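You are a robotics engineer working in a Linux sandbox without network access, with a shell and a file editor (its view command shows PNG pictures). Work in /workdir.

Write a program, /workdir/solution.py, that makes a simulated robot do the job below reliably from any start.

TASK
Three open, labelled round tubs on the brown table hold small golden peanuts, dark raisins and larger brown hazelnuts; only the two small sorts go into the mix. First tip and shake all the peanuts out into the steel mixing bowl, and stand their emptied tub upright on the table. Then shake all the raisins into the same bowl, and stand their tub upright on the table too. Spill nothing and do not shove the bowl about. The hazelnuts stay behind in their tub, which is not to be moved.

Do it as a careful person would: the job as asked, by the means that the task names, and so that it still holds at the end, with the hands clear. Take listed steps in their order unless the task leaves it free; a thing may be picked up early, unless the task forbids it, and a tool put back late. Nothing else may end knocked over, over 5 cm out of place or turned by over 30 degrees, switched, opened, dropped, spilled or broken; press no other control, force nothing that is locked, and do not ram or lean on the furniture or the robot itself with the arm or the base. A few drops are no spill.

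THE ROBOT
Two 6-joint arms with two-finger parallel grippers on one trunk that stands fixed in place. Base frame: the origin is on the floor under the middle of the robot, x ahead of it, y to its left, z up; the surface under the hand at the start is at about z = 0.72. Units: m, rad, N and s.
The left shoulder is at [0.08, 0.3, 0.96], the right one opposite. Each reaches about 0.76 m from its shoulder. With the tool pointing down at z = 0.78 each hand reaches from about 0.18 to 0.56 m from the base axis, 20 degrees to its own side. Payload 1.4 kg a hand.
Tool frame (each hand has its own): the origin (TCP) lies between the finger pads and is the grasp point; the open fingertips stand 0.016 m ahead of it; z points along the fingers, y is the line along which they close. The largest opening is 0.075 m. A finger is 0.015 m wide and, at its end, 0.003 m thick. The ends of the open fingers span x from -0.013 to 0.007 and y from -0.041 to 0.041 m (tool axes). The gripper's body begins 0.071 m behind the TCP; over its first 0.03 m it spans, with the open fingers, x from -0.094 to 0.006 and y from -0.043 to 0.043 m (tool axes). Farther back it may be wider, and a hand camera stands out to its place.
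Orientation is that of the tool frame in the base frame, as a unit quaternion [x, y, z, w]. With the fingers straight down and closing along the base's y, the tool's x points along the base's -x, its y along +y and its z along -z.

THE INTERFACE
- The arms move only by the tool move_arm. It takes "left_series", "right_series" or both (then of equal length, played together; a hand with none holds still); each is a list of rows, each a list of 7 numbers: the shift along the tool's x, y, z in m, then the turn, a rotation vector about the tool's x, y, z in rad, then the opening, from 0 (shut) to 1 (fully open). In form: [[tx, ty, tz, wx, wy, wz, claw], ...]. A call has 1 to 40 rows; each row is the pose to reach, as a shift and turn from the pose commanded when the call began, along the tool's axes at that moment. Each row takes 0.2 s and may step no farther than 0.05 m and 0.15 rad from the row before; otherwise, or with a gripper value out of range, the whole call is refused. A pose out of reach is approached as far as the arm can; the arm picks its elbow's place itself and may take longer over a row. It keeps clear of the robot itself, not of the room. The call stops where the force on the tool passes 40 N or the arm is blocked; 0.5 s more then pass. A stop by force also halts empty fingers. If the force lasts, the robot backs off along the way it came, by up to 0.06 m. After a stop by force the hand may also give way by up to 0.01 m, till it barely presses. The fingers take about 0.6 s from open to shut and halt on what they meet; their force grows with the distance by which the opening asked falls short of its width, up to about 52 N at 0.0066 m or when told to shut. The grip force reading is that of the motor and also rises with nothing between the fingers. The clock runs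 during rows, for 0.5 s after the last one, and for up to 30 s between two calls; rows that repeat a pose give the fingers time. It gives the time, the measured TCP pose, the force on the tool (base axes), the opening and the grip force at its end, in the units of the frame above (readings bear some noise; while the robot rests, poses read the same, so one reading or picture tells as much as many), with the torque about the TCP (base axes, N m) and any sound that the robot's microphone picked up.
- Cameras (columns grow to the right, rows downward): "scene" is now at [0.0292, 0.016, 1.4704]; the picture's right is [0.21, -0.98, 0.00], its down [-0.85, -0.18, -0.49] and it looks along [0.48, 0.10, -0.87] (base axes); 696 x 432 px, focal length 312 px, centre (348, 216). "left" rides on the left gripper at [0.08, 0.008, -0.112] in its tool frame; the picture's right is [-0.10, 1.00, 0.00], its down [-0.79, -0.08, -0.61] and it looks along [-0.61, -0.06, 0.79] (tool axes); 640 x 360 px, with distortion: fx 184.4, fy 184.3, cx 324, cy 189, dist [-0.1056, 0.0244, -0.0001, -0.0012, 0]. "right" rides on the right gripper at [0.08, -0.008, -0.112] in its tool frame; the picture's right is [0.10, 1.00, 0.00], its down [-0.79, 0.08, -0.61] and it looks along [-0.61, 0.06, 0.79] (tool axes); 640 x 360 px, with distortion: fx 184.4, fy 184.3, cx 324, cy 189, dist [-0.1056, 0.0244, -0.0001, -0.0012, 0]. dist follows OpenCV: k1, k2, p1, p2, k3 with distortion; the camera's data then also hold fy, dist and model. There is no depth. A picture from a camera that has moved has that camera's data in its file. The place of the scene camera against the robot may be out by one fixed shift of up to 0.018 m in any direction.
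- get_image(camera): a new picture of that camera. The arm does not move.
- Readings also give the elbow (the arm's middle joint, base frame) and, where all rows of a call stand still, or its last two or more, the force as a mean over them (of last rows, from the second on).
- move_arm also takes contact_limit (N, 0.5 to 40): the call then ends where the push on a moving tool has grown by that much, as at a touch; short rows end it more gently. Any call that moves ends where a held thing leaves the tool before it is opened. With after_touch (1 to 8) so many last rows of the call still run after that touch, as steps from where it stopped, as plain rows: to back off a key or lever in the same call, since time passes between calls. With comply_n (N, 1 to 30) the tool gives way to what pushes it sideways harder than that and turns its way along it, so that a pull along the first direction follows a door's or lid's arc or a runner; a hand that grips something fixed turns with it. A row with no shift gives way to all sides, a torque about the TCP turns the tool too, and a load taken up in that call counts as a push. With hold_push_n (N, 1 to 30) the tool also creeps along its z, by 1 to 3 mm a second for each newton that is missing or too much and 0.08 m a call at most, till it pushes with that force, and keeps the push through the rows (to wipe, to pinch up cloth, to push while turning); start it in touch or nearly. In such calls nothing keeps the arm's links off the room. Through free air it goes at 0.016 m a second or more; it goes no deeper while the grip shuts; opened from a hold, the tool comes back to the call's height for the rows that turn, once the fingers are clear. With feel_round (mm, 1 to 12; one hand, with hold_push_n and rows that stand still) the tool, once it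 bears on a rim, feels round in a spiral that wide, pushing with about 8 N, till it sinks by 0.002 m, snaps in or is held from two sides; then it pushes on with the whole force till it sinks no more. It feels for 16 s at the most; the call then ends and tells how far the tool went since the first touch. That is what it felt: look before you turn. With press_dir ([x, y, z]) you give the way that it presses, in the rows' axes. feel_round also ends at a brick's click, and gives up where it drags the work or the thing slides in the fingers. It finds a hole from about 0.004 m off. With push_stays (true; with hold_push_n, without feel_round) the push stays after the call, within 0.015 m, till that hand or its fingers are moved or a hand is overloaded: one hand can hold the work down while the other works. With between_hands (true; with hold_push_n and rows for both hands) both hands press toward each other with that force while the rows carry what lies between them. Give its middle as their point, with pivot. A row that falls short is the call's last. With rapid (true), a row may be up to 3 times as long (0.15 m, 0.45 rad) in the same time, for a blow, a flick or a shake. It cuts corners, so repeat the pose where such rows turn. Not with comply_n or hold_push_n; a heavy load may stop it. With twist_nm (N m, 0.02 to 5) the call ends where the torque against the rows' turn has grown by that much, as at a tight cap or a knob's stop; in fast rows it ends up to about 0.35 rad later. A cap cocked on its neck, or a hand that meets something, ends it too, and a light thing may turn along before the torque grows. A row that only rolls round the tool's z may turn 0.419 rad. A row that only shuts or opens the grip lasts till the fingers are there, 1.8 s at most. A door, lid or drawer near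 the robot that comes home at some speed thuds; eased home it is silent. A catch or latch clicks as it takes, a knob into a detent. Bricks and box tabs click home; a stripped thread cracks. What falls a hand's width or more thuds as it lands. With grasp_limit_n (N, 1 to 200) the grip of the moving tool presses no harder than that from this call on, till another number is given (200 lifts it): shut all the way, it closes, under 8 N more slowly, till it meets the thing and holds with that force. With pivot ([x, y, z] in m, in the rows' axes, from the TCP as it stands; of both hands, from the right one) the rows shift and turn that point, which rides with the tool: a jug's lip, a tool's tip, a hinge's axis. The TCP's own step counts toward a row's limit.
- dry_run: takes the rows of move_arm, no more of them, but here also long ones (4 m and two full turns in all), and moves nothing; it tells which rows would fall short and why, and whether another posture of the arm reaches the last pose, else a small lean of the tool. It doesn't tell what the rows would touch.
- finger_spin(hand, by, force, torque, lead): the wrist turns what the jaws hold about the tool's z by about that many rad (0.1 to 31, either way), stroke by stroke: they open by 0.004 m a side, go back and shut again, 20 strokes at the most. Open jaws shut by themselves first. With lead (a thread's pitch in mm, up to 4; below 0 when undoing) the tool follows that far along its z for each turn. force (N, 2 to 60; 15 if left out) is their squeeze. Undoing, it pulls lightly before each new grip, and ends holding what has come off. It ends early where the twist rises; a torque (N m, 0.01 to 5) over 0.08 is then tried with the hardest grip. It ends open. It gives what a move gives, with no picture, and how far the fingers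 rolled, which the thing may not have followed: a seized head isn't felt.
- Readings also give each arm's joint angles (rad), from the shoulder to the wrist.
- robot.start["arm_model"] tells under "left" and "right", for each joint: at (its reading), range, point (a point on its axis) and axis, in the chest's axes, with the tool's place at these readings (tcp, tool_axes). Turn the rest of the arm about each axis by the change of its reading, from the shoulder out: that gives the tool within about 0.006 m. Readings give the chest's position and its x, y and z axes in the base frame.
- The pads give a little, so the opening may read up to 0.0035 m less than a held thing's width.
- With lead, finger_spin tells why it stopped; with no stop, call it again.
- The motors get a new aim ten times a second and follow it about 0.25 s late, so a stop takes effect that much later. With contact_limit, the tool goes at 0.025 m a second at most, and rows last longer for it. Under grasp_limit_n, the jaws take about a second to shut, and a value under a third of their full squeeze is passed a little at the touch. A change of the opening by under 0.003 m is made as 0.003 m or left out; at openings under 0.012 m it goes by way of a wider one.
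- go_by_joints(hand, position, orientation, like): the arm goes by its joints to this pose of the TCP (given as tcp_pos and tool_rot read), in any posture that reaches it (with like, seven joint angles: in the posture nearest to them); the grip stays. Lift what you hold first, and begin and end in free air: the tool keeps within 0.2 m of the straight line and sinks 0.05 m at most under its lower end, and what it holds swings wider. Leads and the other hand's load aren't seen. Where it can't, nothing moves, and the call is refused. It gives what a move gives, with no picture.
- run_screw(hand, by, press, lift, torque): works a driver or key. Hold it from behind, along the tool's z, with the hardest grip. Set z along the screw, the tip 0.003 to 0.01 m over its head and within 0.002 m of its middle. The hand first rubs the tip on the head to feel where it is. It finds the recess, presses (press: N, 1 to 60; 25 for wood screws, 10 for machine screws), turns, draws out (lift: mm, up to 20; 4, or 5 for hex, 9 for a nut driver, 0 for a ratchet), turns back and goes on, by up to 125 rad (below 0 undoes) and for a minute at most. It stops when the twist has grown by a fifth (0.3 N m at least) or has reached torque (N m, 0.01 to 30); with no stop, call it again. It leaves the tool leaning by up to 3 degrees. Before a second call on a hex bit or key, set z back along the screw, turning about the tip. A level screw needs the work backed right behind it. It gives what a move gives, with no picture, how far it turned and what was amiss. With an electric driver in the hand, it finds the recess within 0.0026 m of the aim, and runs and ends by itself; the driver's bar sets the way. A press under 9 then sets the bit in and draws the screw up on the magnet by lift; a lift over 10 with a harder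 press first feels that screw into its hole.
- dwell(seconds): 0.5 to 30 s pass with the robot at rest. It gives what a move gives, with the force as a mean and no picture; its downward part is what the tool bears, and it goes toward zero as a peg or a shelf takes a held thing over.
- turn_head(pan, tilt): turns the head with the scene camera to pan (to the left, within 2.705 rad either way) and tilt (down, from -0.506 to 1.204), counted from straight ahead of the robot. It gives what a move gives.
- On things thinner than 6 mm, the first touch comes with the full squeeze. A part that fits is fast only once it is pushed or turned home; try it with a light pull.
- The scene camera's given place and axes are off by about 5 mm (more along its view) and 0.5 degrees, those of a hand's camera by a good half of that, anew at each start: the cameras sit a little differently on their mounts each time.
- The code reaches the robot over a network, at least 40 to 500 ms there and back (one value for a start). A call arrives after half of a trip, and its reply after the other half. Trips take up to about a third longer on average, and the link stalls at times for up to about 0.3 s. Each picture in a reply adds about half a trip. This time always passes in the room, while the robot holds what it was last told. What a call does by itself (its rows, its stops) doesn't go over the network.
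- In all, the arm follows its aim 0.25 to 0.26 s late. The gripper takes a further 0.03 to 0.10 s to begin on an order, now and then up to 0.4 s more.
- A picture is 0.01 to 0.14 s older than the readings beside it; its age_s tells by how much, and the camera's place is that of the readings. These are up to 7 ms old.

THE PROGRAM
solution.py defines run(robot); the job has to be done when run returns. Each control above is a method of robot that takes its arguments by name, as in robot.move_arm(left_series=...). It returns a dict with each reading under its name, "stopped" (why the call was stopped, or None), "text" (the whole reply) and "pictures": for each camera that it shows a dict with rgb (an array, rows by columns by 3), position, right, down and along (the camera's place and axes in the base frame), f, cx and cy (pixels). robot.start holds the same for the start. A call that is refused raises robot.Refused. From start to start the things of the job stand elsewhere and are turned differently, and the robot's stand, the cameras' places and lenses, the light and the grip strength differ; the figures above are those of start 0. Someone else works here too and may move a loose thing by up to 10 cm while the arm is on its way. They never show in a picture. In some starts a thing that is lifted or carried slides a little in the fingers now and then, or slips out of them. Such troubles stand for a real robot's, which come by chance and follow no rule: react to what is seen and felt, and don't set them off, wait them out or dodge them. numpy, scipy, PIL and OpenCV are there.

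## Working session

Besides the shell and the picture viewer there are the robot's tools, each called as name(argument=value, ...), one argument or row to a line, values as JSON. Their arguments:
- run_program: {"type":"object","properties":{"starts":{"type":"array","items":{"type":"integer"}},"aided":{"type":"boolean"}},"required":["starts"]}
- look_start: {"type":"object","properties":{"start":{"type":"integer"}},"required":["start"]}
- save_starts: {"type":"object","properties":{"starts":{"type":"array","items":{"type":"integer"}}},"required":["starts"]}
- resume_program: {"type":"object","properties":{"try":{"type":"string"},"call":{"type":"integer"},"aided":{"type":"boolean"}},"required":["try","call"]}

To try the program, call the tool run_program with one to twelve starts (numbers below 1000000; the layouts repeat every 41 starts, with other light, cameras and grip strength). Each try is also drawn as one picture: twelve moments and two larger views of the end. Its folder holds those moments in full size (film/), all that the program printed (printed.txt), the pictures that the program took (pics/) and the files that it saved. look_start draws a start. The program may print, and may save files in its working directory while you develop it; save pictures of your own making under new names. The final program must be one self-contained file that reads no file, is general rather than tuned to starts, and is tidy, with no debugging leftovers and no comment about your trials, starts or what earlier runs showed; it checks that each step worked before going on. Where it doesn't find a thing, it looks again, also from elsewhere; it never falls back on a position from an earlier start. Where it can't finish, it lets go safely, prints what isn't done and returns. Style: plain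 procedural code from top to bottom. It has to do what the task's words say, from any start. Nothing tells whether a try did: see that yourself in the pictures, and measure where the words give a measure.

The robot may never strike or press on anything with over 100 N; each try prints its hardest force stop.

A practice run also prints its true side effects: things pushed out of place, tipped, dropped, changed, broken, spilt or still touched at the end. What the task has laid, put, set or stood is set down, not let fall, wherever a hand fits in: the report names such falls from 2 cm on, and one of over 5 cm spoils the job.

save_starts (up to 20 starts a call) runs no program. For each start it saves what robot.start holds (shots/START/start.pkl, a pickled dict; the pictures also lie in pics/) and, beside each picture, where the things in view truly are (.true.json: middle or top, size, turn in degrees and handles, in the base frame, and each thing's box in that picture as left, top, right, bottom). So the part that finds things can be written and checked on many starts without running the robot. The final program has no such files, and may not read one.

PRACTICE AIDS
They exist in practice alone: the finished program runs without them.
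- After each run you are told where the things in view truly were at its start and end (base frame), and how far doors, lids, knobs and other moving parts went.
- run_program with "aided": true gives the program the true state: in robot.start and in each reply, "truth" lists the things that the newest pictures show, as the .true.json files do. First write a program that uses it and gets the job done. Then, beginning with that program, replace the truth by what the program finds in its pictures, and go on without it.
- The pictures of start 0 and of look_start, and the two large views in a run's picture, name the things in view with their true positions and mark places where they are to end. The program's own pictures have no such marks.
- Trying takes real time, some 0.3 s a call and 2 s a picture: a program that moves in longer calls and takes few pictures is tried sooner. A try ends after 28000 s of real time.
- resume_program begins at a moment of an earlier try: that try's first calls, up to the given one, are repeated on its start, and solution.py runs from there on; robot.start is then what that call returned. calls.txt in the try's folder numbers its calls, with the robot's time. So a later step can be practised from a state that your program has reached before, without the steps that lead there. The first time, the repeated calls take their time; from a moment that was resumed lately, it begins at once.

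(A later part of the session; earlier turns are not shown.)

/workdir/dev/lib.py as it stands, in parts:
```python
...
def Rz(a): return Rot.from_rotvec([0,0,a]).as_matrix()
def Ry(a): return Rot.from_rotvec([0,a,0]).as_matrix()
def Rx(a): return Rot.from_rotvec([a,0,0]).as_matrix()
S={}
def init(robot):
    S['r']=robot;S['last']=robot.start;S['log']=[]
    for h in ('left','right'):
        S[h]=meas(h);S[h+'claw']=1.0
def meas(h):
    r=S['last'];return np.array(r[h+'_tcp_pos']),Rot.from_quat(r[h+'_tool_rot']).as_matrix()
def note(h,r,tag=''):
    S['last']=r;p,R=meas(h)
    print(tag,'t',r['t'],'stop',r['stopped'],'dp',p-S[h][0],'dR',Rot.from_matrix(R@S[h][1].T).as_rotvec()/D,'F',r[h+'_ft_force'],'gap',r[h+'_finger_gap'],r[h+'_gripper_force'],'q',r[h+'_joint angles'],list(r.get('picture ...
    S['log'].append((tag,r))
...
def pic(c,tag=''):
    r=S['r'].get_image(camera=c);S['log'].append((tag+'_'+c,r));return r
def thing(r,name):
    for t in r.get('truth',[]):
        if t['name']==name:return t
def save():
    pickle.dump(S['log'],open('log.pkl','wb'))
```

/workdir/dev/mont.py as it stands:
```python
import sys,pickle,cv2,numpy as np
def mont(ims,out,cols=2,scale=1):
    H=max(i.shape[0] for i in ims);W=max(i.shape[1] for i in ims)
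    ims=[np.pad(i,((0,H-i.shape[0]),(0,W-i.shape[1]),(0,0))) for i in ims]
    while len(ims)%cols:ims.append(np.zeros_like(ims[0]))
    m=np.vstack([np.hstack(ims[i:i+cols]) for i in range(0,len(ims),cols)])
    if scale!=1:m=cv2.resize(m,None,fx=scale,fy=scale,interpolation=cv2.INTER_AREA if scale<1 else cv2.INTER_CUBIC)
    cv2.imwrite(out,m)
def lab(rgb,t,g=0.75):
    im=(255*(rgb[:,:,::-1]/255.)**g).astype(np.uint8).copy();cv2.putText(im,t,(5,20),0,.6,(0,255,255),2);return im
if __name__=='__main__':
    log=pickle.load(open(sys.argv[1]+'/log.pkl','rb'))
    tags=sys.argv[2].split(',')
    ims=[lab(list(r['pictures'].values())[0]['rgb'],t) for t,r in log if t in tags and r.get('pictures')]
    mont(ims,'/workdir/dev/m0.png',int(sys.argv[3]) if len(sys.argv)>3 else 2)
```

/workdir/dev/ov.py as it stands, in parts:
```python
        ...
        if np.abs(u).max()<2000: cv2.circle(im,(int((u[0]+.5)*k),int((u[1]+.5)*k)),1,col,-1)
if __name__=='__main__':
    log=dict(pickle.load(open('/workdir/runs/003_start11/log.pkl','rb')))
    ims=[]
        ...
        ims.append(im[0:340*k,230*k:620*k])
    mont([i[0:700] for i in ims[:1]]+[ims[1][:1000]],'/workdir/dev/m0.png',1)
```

View /workdir/dev/m0.png

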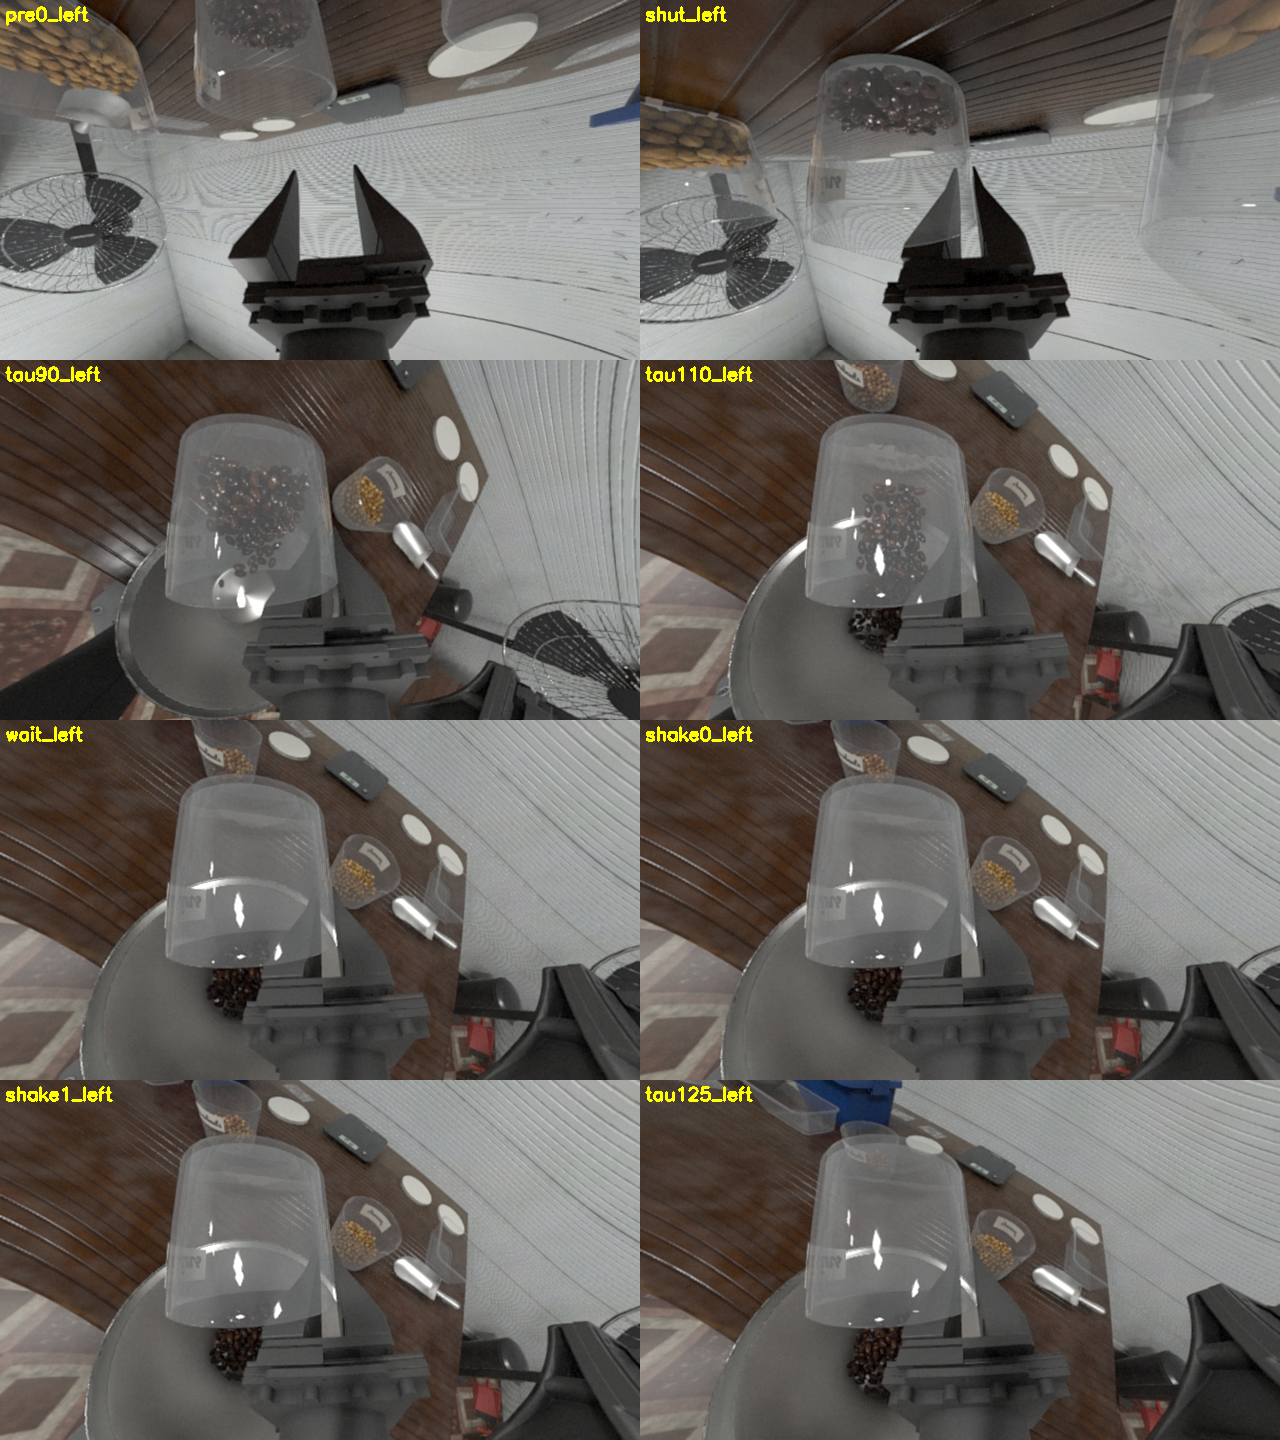

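```bash
cd /workdir/dev; python3 - <<'E'
s=open('ov.py').read()
s=s.replace("if __name__=='__main__':\n    log=dict(pickle.load(open('/workdir/runs/003_start11/log.pkl','rb')))","""def load(path):
    out={};last={}
    for t,r in pickle.load(open(path+'/log.pkl','rb')):
        last={**last,**r};out[t]=last
    return out
if __name__=='__main__':
    log=load('/workdir/runs/003_start11')""")
s=s.replace("mont([i[0:700] for i in ims[:1]]+[ims[1][:1000]],'/workdir/dev/m0.png',1)","cv2.imwrite('/workdir/dev/m0.png',np.vstack([ims[0][280:720],ims[1][:1000]]))")
open('ov.py','w').write(s)
E
python3 ov.py && echo ok
```

```text
ok
```

View /workdir/dev/m0.png

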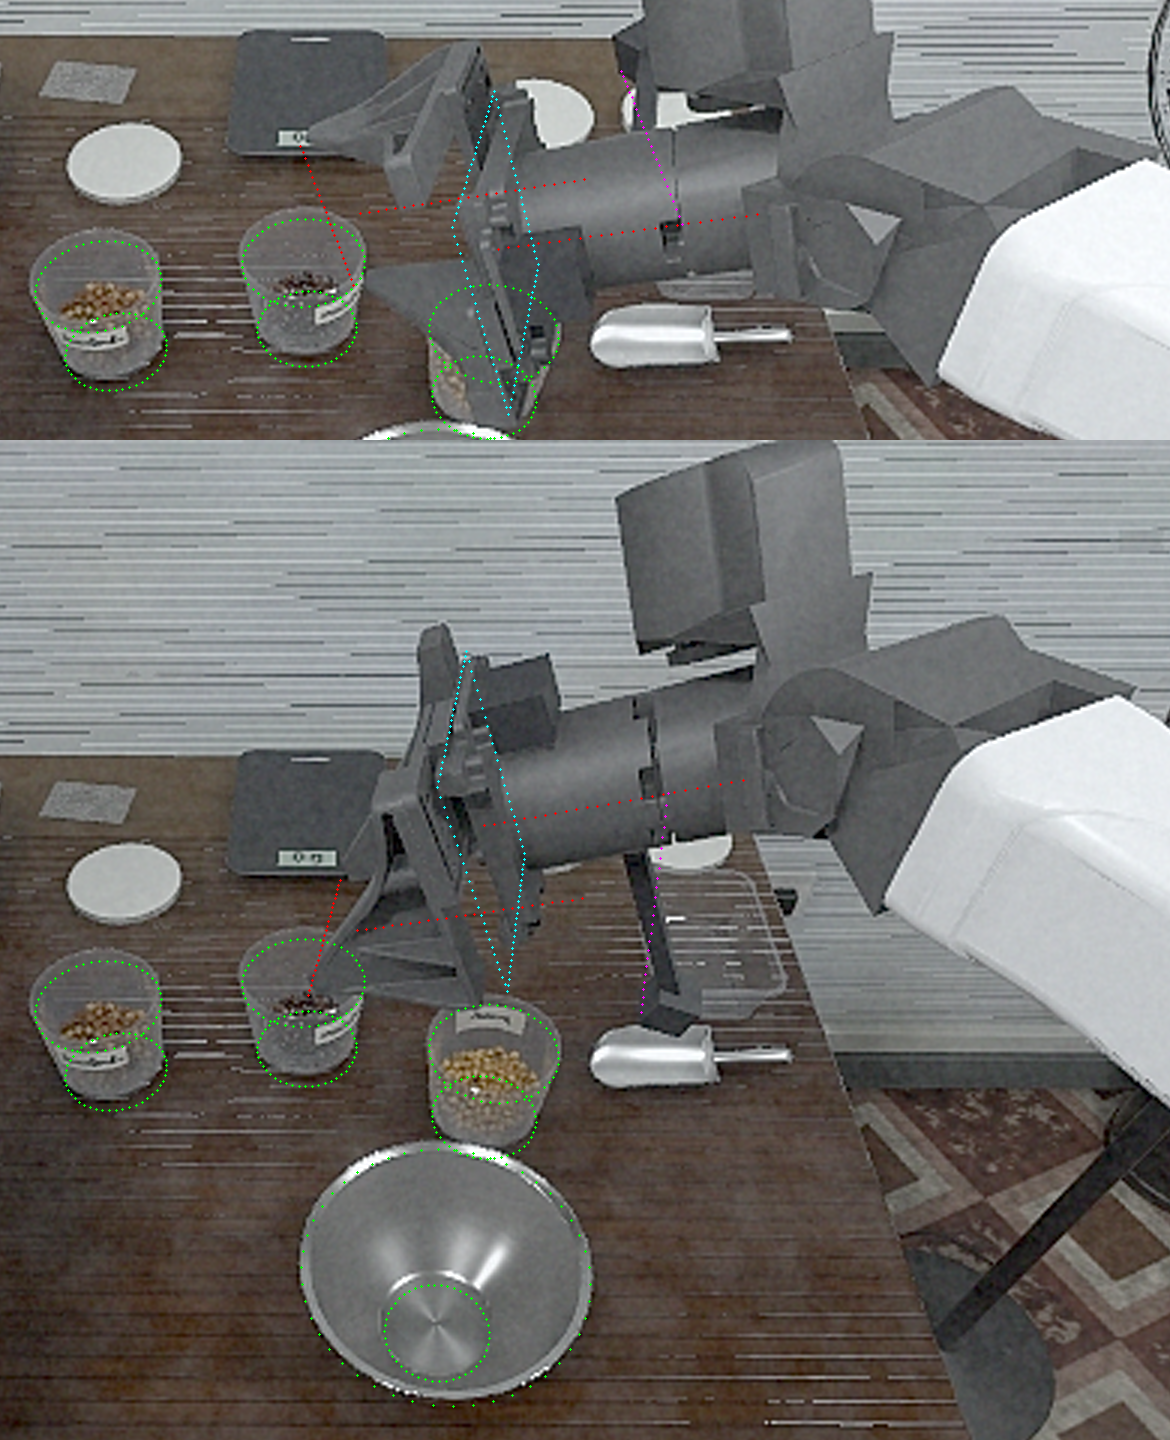

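```bash
cd /workdir; python3 - <<'E'
s=open('dev/lib.py').read()
a=s.index('def note');b=s.index('def pic')
s=s[:a]+'''def note(h,r,tag,goal=None):
    S['last']=r;p,R=meas(h)
    e='' if goal is None else f"dp {(p-goal[0])*1000//1} dR {(Rot.from_matrix(R@goal[1].T).as_rotvec()/D).round(1)}"
    print(tag,'t',r['t'],'STOP' if r['stopped'] else '',e,'F',r[h+'_ft_force'],'gap',r[h+'_finger_gap'],r[h+'_gripper_force'],'q',r[h+'_joint angles'])
    S['log'].append((tag,r))
def rows(h,poses,claw=None,tag='',**kw):
    if claw is not None and np.ndim(claw)==0:S[h+'claw']=claw;claw=None
    cl=[S[h+'claw']]*len(poses) if claw is None else list(claw)
    S[h+'claw']=cl[-1]
    for i in range(0,len(poses),40):
        p0,R0=meas(h) if i==0 else poses[i-1];part=poses[i:i+40]
        rr=[[*map(float,R0.T@(p-p0)),*map(float,Rot.from_matrix(R0.T@R).as_rotvec()),float(c)] for (p,R),c in zip(part,cl[i:])]
        r=S['r'].move_arm(**{h+'_series':rr},**kw);note(h,r,tag,part[-1])
        if r['stopped']:print(r['stopped']);break
    return r
def interp(a,b,step=.03,turn=.1):
    w=Rot.from_matrix(a[1].T@b[1]).as_rotvec()
    n=int(max(np.linalg.norm(b[0]-a[0])/step,np.linalg.norm(w)/turn))+1
    return [(a[0]+(b[0]-a[0])*k/n,a[1]@Rot.from_rotvec(w*k/n).as_matrix()) for k in range(1,n+1)]
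def line(h,p,R,claw=None,step=.03,turn=.1,tag='',**kw):
    return rows(h,interp(meas(h),(np.array(p,float),R),step,turn),claw,tag,**kw)
def joints(h,p,R,tag='',**kw):
    r=S['r'].go_by_joints(hand=h,position=list(map(float,p)),orientation=Rot.from_matrix(R).as_quat().tolist(),**kw)
    note(h,r,tag,(np.array(p,float),R));return r
def tell(r,N):
    t=thing(r,N);print('      ',t and (t['centre'],t['yaw'],t['tilt'],t['foot_top_z']))
'''+s[b:]
open('dev/lib.py','w').write(s)
E
cat > dev/e3.py <<'E'
def gpose(c,head,side,th,mu,ahead,out,depth):
    F=Rz(head);W=F@Rx(-side*(4.5*D+mu))
    return np.array([c[0],c[1],.808])+F@[0,side*.053,0]+W@[ahead,side*out,-depth],W@Ry(np.pi-th)
def run(robot):
    init(robot)
    N='tub of raisins'
    c=np.array(thing(robot.start,N)['centre'])
    r=robot.turn_head(pan=0.0,tilt=1.0)
    joints('right',[.33,-.38,1.05],Rz(-15*D)@Ry(135*D),tag='park')
    joints('left',[.33,.38,1.05],Rz(15*D)@Ry(135*D),tag='park');pic('scene','park')
    h='left';side=1;head=66*D;mu=52*D
    p,R=gpose(c,head,side,0,mu,-.005,.012,.015)
    n=Rz(head)@[0,side,0]
    joints(h,p+n*.1+[0,0,.12],R,tag='look');pic(h,'look')
    line(h,p+n*.03+[0,0,.06],R,tag='pre');line(h,p+n*.03+[0,0,.06],R,tag='pre');pic(h,'pre')
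    line(h,p,R,step=.012,tag='in');line(h,p,R,tag='in');tell(pic(h,'in'),N)
    for k,cl in enumerate((.6,.4,.2,0)):
        rows(h,[meas(h)]*2,claw=cl,tag='shut');tell(pic(h,f'shut{k}'),N)
    c2=c+n*.15
    p2,R2=gpose(c2,head,side,0,8*D,-.005,0,.015)
    line(h,p2+[0,0,.035],R2,step=.015,tag='near');tell(pic(h,'near'),N);pic('scene','near')
    line(h,p2-[0,0,.03],R2,step=.005,contact_limit=4,tag='touch');tell(pic(h,'touch'),N)
    rows(h,[meas(h)]*5,claw=np.linspace(.15,.7,5),tag='open');tell(pic(h,'open'),N)
    line(h,p2+n*.01+[0,0,.09],R2,step=.02,tag='away');tell(pic(h,'away'),N)
    save()
E
cat dev/lib.py dev/e3.py > solution.py
```

```text
(no output)
```

run_program(
  starts=[14],
  aided=true,
)

```text
start 14: the program ran to its end; ended at 29 s after 29 calls; force stops 0; side effects: none; picture: runs/005_start14/film.png
truly, at the start (base frame, m): tub of peanuts middle [0.609, -0.076, 0.764], turned -13.0 degrees; steel mixing bowl middle [0.477, 0.241, 0.77], turned -4.0 degrees; brown table top [0.778, 0.33, 0.72], turned -90.0 degrees; tub of raisins middle [0.768, 0.014, 0.764], turned 40.0 degrees; tub of hazelnuts middle [0.78, 0.327, 0.764], turned -90.0 degrees; flour scoop middle [0.77, -0.193, 0.736], turned -90.0 degrees; clear tub middle [0.75, 0.539, 0.747], turned -90.0 degrees
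truly, at the end (base frame, m): tub of peanuts middle [0.609, -0.076, 0.764], turned -13.0 degrees; steel mixing bowl middle [0.477, 0.241, 0.77], turned -4.0 degrees; brown table top [0.778, 0.33, 0.72], turned -90.0 degrees; tub of raisins middle [0.62, 0.058, 0.764], turned 26.0 degrees; tub of hazelnuts middle [0.78, 0.327, 0.764], turned -90.0 degrees; flour scoop middle [0.77, -0.193, 0.736], turned -90.0 degrees; kitchen scale tare button middle [0.984, 0.045, 0.739], slid to -0.0 (shut 0.0, open 0.002)
truly, parts that move: right box latch turns from 0 (shut) to 80 (open) degrees: 0 at the start, 0 to 0 on the way, 0 at the end; kitchen scale tare button slides from 0 (shut) to 2 (open) mm: -0 at the start, -0 to -0 on the way, -0 at the end
.  0.] dR [-0.1  0.1  0.2] F [3.6, 0.4, 3.1] gap 0.0749 0.0 q [-0.297, -0.478, 0.0, 2.059, 0.778, 1.546, -0.021]
look t 6.3  dp [-3.  1. -2.] dR [0.2 0.  0.1] F [-4.2, 2.4, 0.7] gap 0.0749 0.2 q [0.281, 0.719, 0.0, 1.569, -0.126, 1.459, 1.492]
pre t 8.1  dp [3. 0. 8.] dR [-0.2 -0.7 -0.1] F [-12.8, 4.8, 2.2] gap 0.0749 0.0 q [0.297, 1.103, 0.0, 1.075, -0.031, 1.468, 1.501]
pre t 9.0  dp [2. 0. 3.] dR [-0.1 -0.3 -0.1] F [6.0, -1.0, -0.2] gap 0.0749 0.1 q [0.297, 1.11, 0.0, 1.077, -0.035, 1.468, 1.504]
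in t 11.2  dp [-3.  0. -5.] dR [-0.1  0.4  0.1] F [-10.9, 4.9, 3.3] gap 0.0749 0.0 q [0.305, 1.403, 0.0, 0.749, 0.01, 1.475, 1.511]
in t 12.1  dp [ 0. -1.  0.] dR [-0.1  0.1  0.1] F [-8.5, 3.3, 2.1] gap 0.0749 0.1 q [0.307, 1.41, 0.0, 0.716, 0.033, 1.478, 1.511]
       ([0.768, 0.014, 0.764], 40.0, 0, [0.72, 0.808])
shut t 13.7  dp [ 0. -1.  0.] dR [ 0.2 -0.   0. ] F [-3.5, 0.9, 1.1] gap 0.0449 0.0 q [0.307, 1.41, 0.0, 0.717, 0.033, 1.48, 1.511]
       ([0.77, 0.013, 0.764], 41.0, 0, [0.72, 0.808])
shut t 15.3  dp [ 1. -2.  3.] dR [-0.6 -0.8  0.1] F [-1.2, 1.1, 1.7] gap 0.03 0.3 q [0.309, 1.41, 0.0, 0.716, 0.016, 1.478, 1.517]
       ([0.771, -0.005, 0.769], 20.0, 8, [0.716, 0.823])
shut t 17.1  dp [0. 0. 1.] dR [ 0.1 -0.1  0. ] F [-0.1, 0.2, 1.0] gap 0.0152 0.1 q [0.309, 1.41, 0.0, 0.71, 0.021, 1.48, 1.515]
       ([0.784, -0.005, 0.778], 28.0, 25, [0.706, 0.851])
shut t 18.7  dp [ -5.   1. -11.] dR [ 0.7  2.  -0. ] F [0.5, 0.1, 1.1] gap 0.0043 49.7 q [0.309, 1.419, 0.0, 0.71, 0.049, 1.482, 1.515]
       ([0.777, -0.008, 0.792], 31.0, 51, [0.706, 0.879])
near t 22.1  dp [-6. -1. -7.] dR [ 0.4  0.3 -0.3] F [7.3, -1.5, -1.0] gap 0.0043 50.5 q [0.3, 1.145, 0.0, 0.714, 1.073, 1.55, 1.45]
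       ([0.622, 0.057, 0.782], 21.0, 9, [0.729, 0.835])
touch t 23.8 STOP dp [-9. -1. 54.] dR [ 0.8  1.1 -0.2] F [2.0, -1.0, -0.8] gap 0.0046 49.9 q [0.302, 1.15, 0.0, 0.716, 1.082, 1.552, 1.45]
stopped in row 2 (left hand): the force on the tool changed by as much as was asked; the commanded pose now lies on the row's line, as far along as the tool got
       ([0.619, 0.059, 0.777], 21.0, 8, [0.725, 0.829])
open t 26.8  dp [ 3. -2.  3.] dR [-0.3 -0.6 -0.1] F [-0.8, -0.8, -0.5] gap 0.0525 0.1 q [0.302, 1.152, 0.0, 0.702, 1.082, 1.552, 1.45]
       ([0.62, 0.058, 0.764], 26.0, 0, [0.72, 0.808])
away t 28.6  dp [ -3.  -2. -12.] dR [ 0.6  1.  -0.1] F [-4.9, 1.5, -3.4] gap 0.0525 0.1 q [0.298, 1.127, 0.0, 0.546, 1.272, 1.55, 1.45]
       ([0.62, 0.058, 0.764], 26.0, 0, [0.72, 0.808])
```

```bash
cd /workdir; python3 dev/mont.py runs/005_start14 park_scene,look_left,pre_left,in_left,shut3_left,near_left
```

```text
(no output)
```

View /workdir/dev/m0.png

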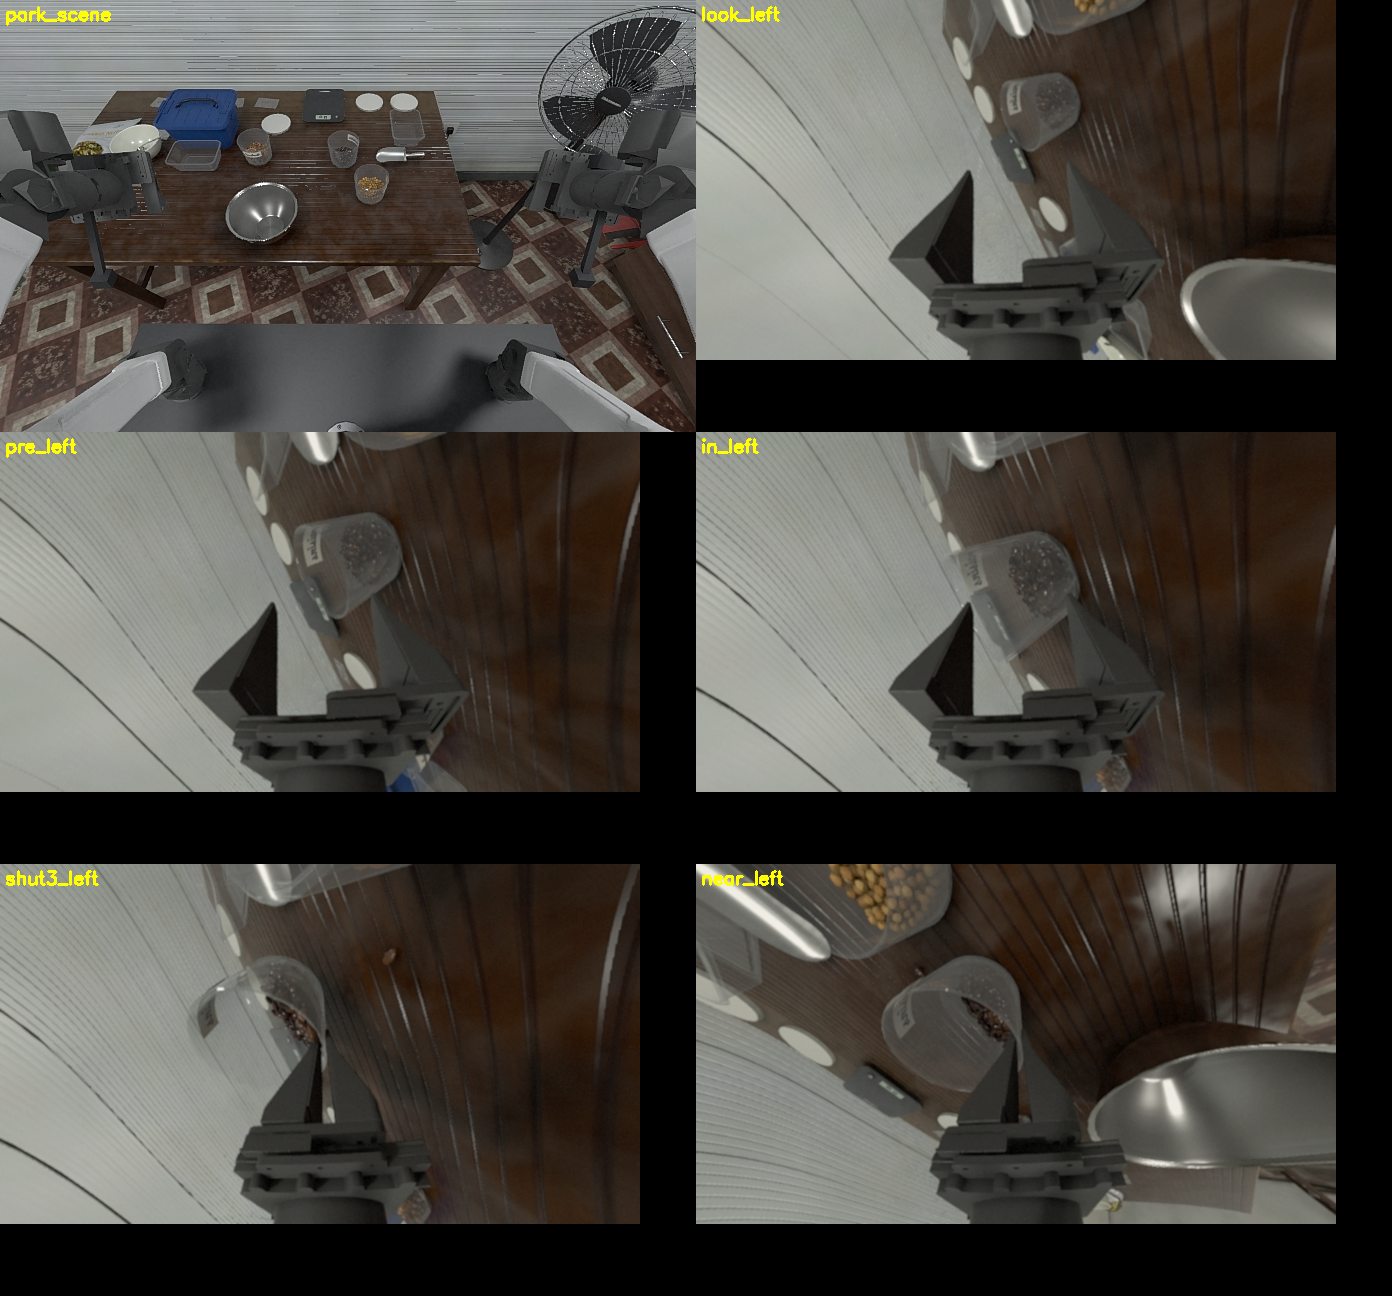

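```bash
cd /workdir; cat > dev/e3.py <<'E'
def gpose(c,head,side,th,mu,ahead,out,depth):
    F=Rz(head);W=F@Rx(-side*(4.5*D+mu))
    return np.array([c[0],c[1],.808])+F@[0,side*.053,0]+W@[ahead,side*out,-depth],W@Ry(np.pi-th)
def run(robot):
    init(robot)
    N='tub of raisins'
    c=np.array(thing(robot.start,N)['centre'])
    r=robot.turn_head(pan=0.0,tilt=1.0)
    joints('right',[.33,-.38,1.05],Rz(-15*D)@Ry(135*D),tag='park')
    joints('left',[.33,.38,1.05],Rz(15*D)@Ry(135*D),tag='park')
    h='left';side=1;head=66*D;mu=50*D
    p,R=gpose(c,head,side,0,mu,-.005,.012,.015)
    n=Rz(head)@[0,side,0]
    joints(h,p+n*.1+[0,0,.12],R,tag='look')
    line(h,p+n*.03+[0,0,.06],R,tag='pre');line(h,p+n*.03+[0,0,.06],R,tag='pre')
    line(h,p,R,step=.012,tag='in');line(h,p,R,tag='in');tell(pic(h,'in'),N)
    rows(h,[meas(h)]*8,claw=np.linspace(.9,.5,8),tag='shut');tell(pic(h,f'shut'),N)
    for k in range(1,9):
        m=mu+(8*D-mu)*k/8
        gap=.005+.028*np.tan(m)*.9
        p2,R2=gpose(c+n*.15*k/8,head,side,0,m,-.005,.012*np.tan(m)/np.tan(mu),.015)
        P=interp(meas(h),(p2,R2),.006)
        rows(h,P,claw=np.linspace(S[h+'claw'],max(gap,.013)/.075,len(P)),tag='drag');tell(pic(h,f'drag{k}'),N)
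    rows(h,[meas(h)]*5,claw=np.linspace(.25,.7,5),tag='open');tell(pic(h,'open'),N)
    line(h,p2+n*.01+[0,0,.09],R2,step=.02,tag='away');tell(pic(h,'away'),N)
    save()
E
cat dev/lib.py dev/e3.py > solution.py
```

```text
(no output)
```

run_program(
  starts=[14,0],
  aided=true,
)

```text
start 14: the program ran to its end; ended at 38 s after 31 calls; force stops 0; side effects: none; picture: runs/006_start14/film.png
truly, at the start (base frame, m): tub of peanuts middle [0.609, -0.076, 0.764], turned -13.0 degrees; steel mixing bowl middle [0.477, 0.241, 0.77], turned -4.0 degrees; brown table top [0.778, 0.33, 0.72], turned -90.0 degrees; tub of raisins middle [0.768, 0.014, 0.764], turned 40.0 degrees; tub of hazelnuts middle [0.78, 0.327, 0.764], turned -90.0 degrees; flour scoop middle [0.77, -0.193, 0.736], turned -90.0 degrees; clear tub middle [0.75, 0.539, 0.747], turned -90.0 degrees
truly, at the end (base frame, m): tub of peanuts middle [0.609, -0.076, 0.764], turned -13.0 degrees; steel mixing bowl middle [0.477, 0.241, 0.77], turned -4.0 degrees; brown table top [0.778, 0.33, 0.72], turned -90.0 degrees; tub of raisins middle [0.626, 0.069, 0.764], turned 24.0 degrees; tub of hazelnuts middle [0.78, 0.327, 0.764], turned -90.0 degrees; flour scoop middle [0.77, -0.193, 0.736], turned -90.0 degrees; kitchen scale tare button middle [0.984, 0.045, 0.739], slid to -0.0 (shut 0.0, open 0.002)
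truly, parts that move: right box latch turns from 0 (shut) to 80 (open) degrees: 0 at the start, 0 to 0 on the way, 0 at the end; kitchen scale tare button slides from 0 (shut) to 2 (open) mm: -0 at the start, -0 to -0 on the way, -0 at the end
.2  0.1  0. ] F [-4.7, 2.3, 1.0] gap 0.0749 0.1 q [0.297, 1.121, 0.0, 1.04, 0.035, 1.47, 1.503]
in t 10.3  dp [ 0. -3. -1.] dR [ 0.1 -0.  -0.3] F [-0.6, 1.0, 0.3] gap 0.0749 0.0 q [0.309, 1.431, 0.0, 0.651, 0.112, 1.478, 1.503]
in t 11.3  dp [-1. -2. -1.] dR [ 0.2  0.1 -0.2] F [9.3, -2.7, -2.2] gap 0.0749 0.1 q [0.309, 1.431, 0.0, 0.654, 0.11, 1.478, 1.503]
       ([0.768, 0.014, 0.764], 40.0, 0, [0.72, 0.808])
shut t 19.1  dp [ 2. -1.  2.] dR [-0.9 -0.7  0.3] F [-2.8, 1.4, 2.0] gap 0.038 0.2 q [0.309, 1.431, 0.0, 0.656, 0.091, 1.478, 1.515]
       ([0.773, -0.002, 0.768], 25.0, 5, [0.717, 0.818])
drag t 21.4  dp [ 0. -1. -6.] dR [ 0.  -0.4 -0.1] F [7.4, -1.7, -0.7] gap 0.0294 0.5 q [0.305, 1.349, 0.0, 0.77, 0.161, 1.485, 1.492]
       ([0.759, 0.006, 0.777], 27.0, 22, [0.708, 0.846])
drag t 23.2  dp [ -5.   0. -10.] dR [0.4 1.6 0.2] F [10.6, -3.4, -3.1] gap 0.0264 0.1 q [0.304, 1.285, 0.0, 0.829, 0.293, 1.492, 1.491]
       ([0.739, 0.017, 0.78], 33.0, 29, [0.705, 0.854])
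drag t 24.8  dp [ 0. -3.  2.] dR [-0.1 -0.4 -0.3] F [7.0, -1.2, -1.5] gap 0.0221 0.4 q [0.304, 1.232, 0.0, 0.845, 0.386, 1.496, 1.477]
       ([0.717, 0.021, 0.77], 24.0, 8, [0.716, 0.824])
drag t 26.7  dp [-1.  0.  2.] dR [0.1 0.1 0.1] F [-3.2, 0.1, -0.8] gap 0.0185 0.9 q [0.298, 1.192, 0.0, 0.867, 0.504, 1.506, 1.471]
       ([0.699, 0.032, 0.77], 25.0, 9, [0.715, 0.826])
drag t 28.5  dp [-1.  0. -6.] dR [0.  0.2 0.3] F [-0.1, -0.1, -1.5] gap 0.0155 0.2 q [0.298, 1.187, 0.0, 0.86, 0.609, 1.515, 1.468]
       ([0.686, 0.039, 0.777], 27.0, 23, [0.708, 0.847])
drag t 30.3  dp [ 0. -2.  0.] dR [-0.1  0.1 -0.4] F [-0.3, -0.5, -1.4] gap 0.0125 0.6 q [0.297, 1.18, 0.0, 0.815, 0.747, 1.52, 1.452]
       ([0.667, 0.047, 0.773], 25.0, 13, [0.713, 0.833])
drag t 32.1  dp [ 2. -1.  3.] dR [-0.2 -0.7 -0.1] F [13.7, -3.9, -1.2] gap 0.0125 0.4 q [0.295, 1.168, 0.0, 0.801, 0.853, 1.532, 1.452]
       ([0.644, 0.061, 0.764], 24.0, 0, [0.72, 0.808])
drag t 33.9  dp [-1.  1.  5.] dR [0.2 0.  0.1] F [-5.1, 1.3, -1.2] gap 0.0125 0.2 q [0.293, 1.169, 0.0, 0.759, 0.998, 1.546, 1.45]
       ([0.626, 0.069, 0.764], 24.0, 0, [0.72, 0.808])
open t 35.9  dp [-2.  1.  0.] dR [ 0.3  0.4 -0.1] F [1.8, -0.4, 0.3] gap 0.0521 0.1 q [0.293, 1.169, 0.0, 0.752, 1.011, 1.548, 1.45]
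       ([0.626, 0.069, 0.764], 24.0, 0, [0.72, 0.808])
away t 38.0  dp [ -3.   1. -12.] dR [0.6 1.3 0.1] F [14.4, -4.4, 0.2] gap 0.0521 0.1 q [0.293, 1.112, 0.0, 0.579, 1.258, 1.548, 1.449]
       ([0.626, 0.069, 0.764], 24.0, 0, [0.72, 0.808])

start 0: the program ran to its end; ended at 31 s after 31 calls; force stops 0; side effects: none; picture: runs/006_start0/film.png
truly, at the start (base frame, m): tub of peanuts middle [0.568, -0.066, 0.764], turned -114.0 degrees; steel mixing bowl middle [0.479, 0.178, 0.77], turned 1.0 degrees; brown table top [0.728, 0.33, 0.72], turned -90.0 degrees; tub of raisins middle [0.76, 0.052, 0.764], turned -73.0 degrees; tub of hazelnuts middle [0.681, 0.27, 0.764], turned -90.0 degrees; flour scoop middle [0.671, -0.25, 0.736], turned -90.0 degrees; clear tub middle [0.7, 0.539, 0.747], turned -90.0 degrees; clear tub middle [0.801, -0.28, 0.747], turned 0.0 degrees
truly, at the end (base frame, m): tub of peanuts middle [0.568, -0.066, 0.764], turned -114.0 degrees; steel mixing bowl middle [0.44, 0.195, 0.77], turned 2.0 degrees; brown table top [0.728, 0.33, 0.72], turned -90.0 degrees; tub of raisins middle [0.634, 0.116, 0.764], turned -60.0 degrees; tub of hazelnuts middle [0.681, 0.27, 0.764], turned -90.0 degrees; right box latch middle [0.851, 0.414, 0.835], turned to 0.0 degrees (shut 0.0, open 80.0); kitchen scale tare button middle [0.934, 0.045, 0.739], slid to -0.0 (shut 0.0, open 0.002); hazelnuts tub lid middle [0.91, 0.29, 0.724], turned -90.0 degrees; flour scoop middle [0.671, -0.25, 0.736], turned -90.0 degrees; clear tub middle [0.7, 0.539, 0.747], turned -90.0 degrees
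truly, parts that move: right box latch turns from 0 (shut) to 80 (open) degrees: 0 at the start, 0 to 0 on the way, 0 at the end; kitchen scale tare button slides from 0 (shut) to 2 (open) mm: -0 at the start, -0 to -0 on the way, -0 at the end
 [-1.1, 1.3, 2.2] gap 0.0749 0.1 q [0.237, 1.037, 0.0, 1.197, -0.042, 1.422, 1.464]
in t 9.8  dp [-4.  0. -4.] dR [ 0.1  0.3 -0.3] F [-14.0, 3.4, 3.7] gap 0.0749 0.1 q [0.246, 1.299, 0.0, 0.939, -0.033, 1.426, 1.466]
in t 10.7  dp [-1. -1. -1.] dR [-0.1  0.1 -0.1] F [-14.4, 4.0, 3.9] gap 0.0749 0.0 q [0.246, 1.304, 0.0, 0.916, -0.019, 1.429, 1.47]
       ([0.76, 0.052, 0.764], -73.0, 0, [0.72, 0.808])
shut t 13.4  dp [ 0. -1.  0.] dR [-0.  -0.1  0.2] F [3.4, -0.6, -0.6] gap 0.0372 0.9 q [0.246, 1.304, 0.0, 0.911, -0.016, 1.431, 1.473]
       ([0.762, 0.051, 0.764], -72.0, 0, [0.72, 0.808])
drag t 14.9  dp [ 6. -4.  2.] dR [-0.9 -1.5  0.3] F [12.4, -3.2, -2.3] gap 0.0304 0.9 q [0.246, 1.25, 0.0, 0.967, 0.042, 1.438, 1.468]
       ([0.761, 0.063, 0.766], -59.0, 3, [0.718, 0.815])
drag t 16.6  dp [-3.  0. -7.] dR [0.3 1.3 0.2] F [12.6, -3.4, -3.0] gap 0.0273 0.3 q [0.241, 1.187, 0.0, 1.021, 0.197, 1.449, 1.443]
       ([0.743, 0.07, 0.778], -61.0, 23, [0.707, 0.848])
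drag t 18.4  dp [-3. -1. -3.] dR [ 0.3  0.4 -0.4] F [0.4, -0.3, -1.8] gap 0.0216 0.1 q [0.239, 1.134, 0.0, 1.056, 0.291, 1.457, 1.422]
       ([0.722, 0.074, 0.776], -63.0, 19, [0.71, 0.841])
drag t 20.3  dp [ 0. -2. -4.] dR [-0.1 -0.1 -0.1] F [5.0, -1.9, -1.6] gap 0.0187 0.3 q [0.237, 1.108, 0.0, 1.058, 0.396, 1.47, 1.417]
       ([0.708, 0.08, 0.777], -63.0, 21, [0.709, 0.845])
drag t 22.3  dp [-2. -1.  1.] dR [0.1 0.4 0. ] F [0.5, -0.5, -1.3] gap 0.0156 0.2 q [0.234, 1.08, 0.0, 1.04, 0.543, 1.485, 1.407]
       ([0.687, 0.09, 0.774], -63.0, 15, [0.712, 0.836])
drag t 23.9  dp [1. 0. 0.] dR [-0.  -0.1  0. ] F [4.5, -1.8, -1.5] gap 0.0127 1.0 q [0.23, 1.073, 0.0, 1.026, 0.646, 1.497, 1.398]
       ([0.672, 0.096, 0.776], -64.0, 20, [0.709, 0.843])
drag t 25.5  dp [ 3. -2.  1.] dR [-0.5 -1.   0.2] F [2.4, -0.3, -0.4] gap 0.0125 0.0 q [0.229, 1.065, 0.0, 1.012, 0.742, 1.511, 1.395]
       ([0.657, 0.101, 0.776], -65.0, 19, [0.71, 0.841])
drag t 27.0  dp [0. 0. 2.] dR [-0.1 -0.2  0.2] F [-0.5, -0.5, -0.9] gap 0.0127 0.2 q [0.227, 1.061, 0.0, 0.983, 0.88, 1.531, 1.386]
       ([0.634, 0.11, 0.774], -65.0, 15, [0.712, 0.836])
open t 28.9  dp [-3.  2.  1.] dR [ 0.7  0.7 -0.1] F [4.4, -1.7, -0.1] gap 0.0525 0.0 q [0.227, 1.061, 0.0, 0.974, 0.902, 1.538, 1.384]
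       ([0.634, 0.116, 0.764], -60.0, 0, [0.72, 0.808])
away t 30.6  dp [ -6.   0. -13.] dR [1.  2.1 0.1] F [-3.5, 0.6, -2.3] gap 0.0528 0.1 q [0.227, 0.976, 0.0, 0.84, 1.152, 1.538, 1.384]
       ([0.634, 0.116, 0.764], -60.0, 0, [0.72, 0.808])
```

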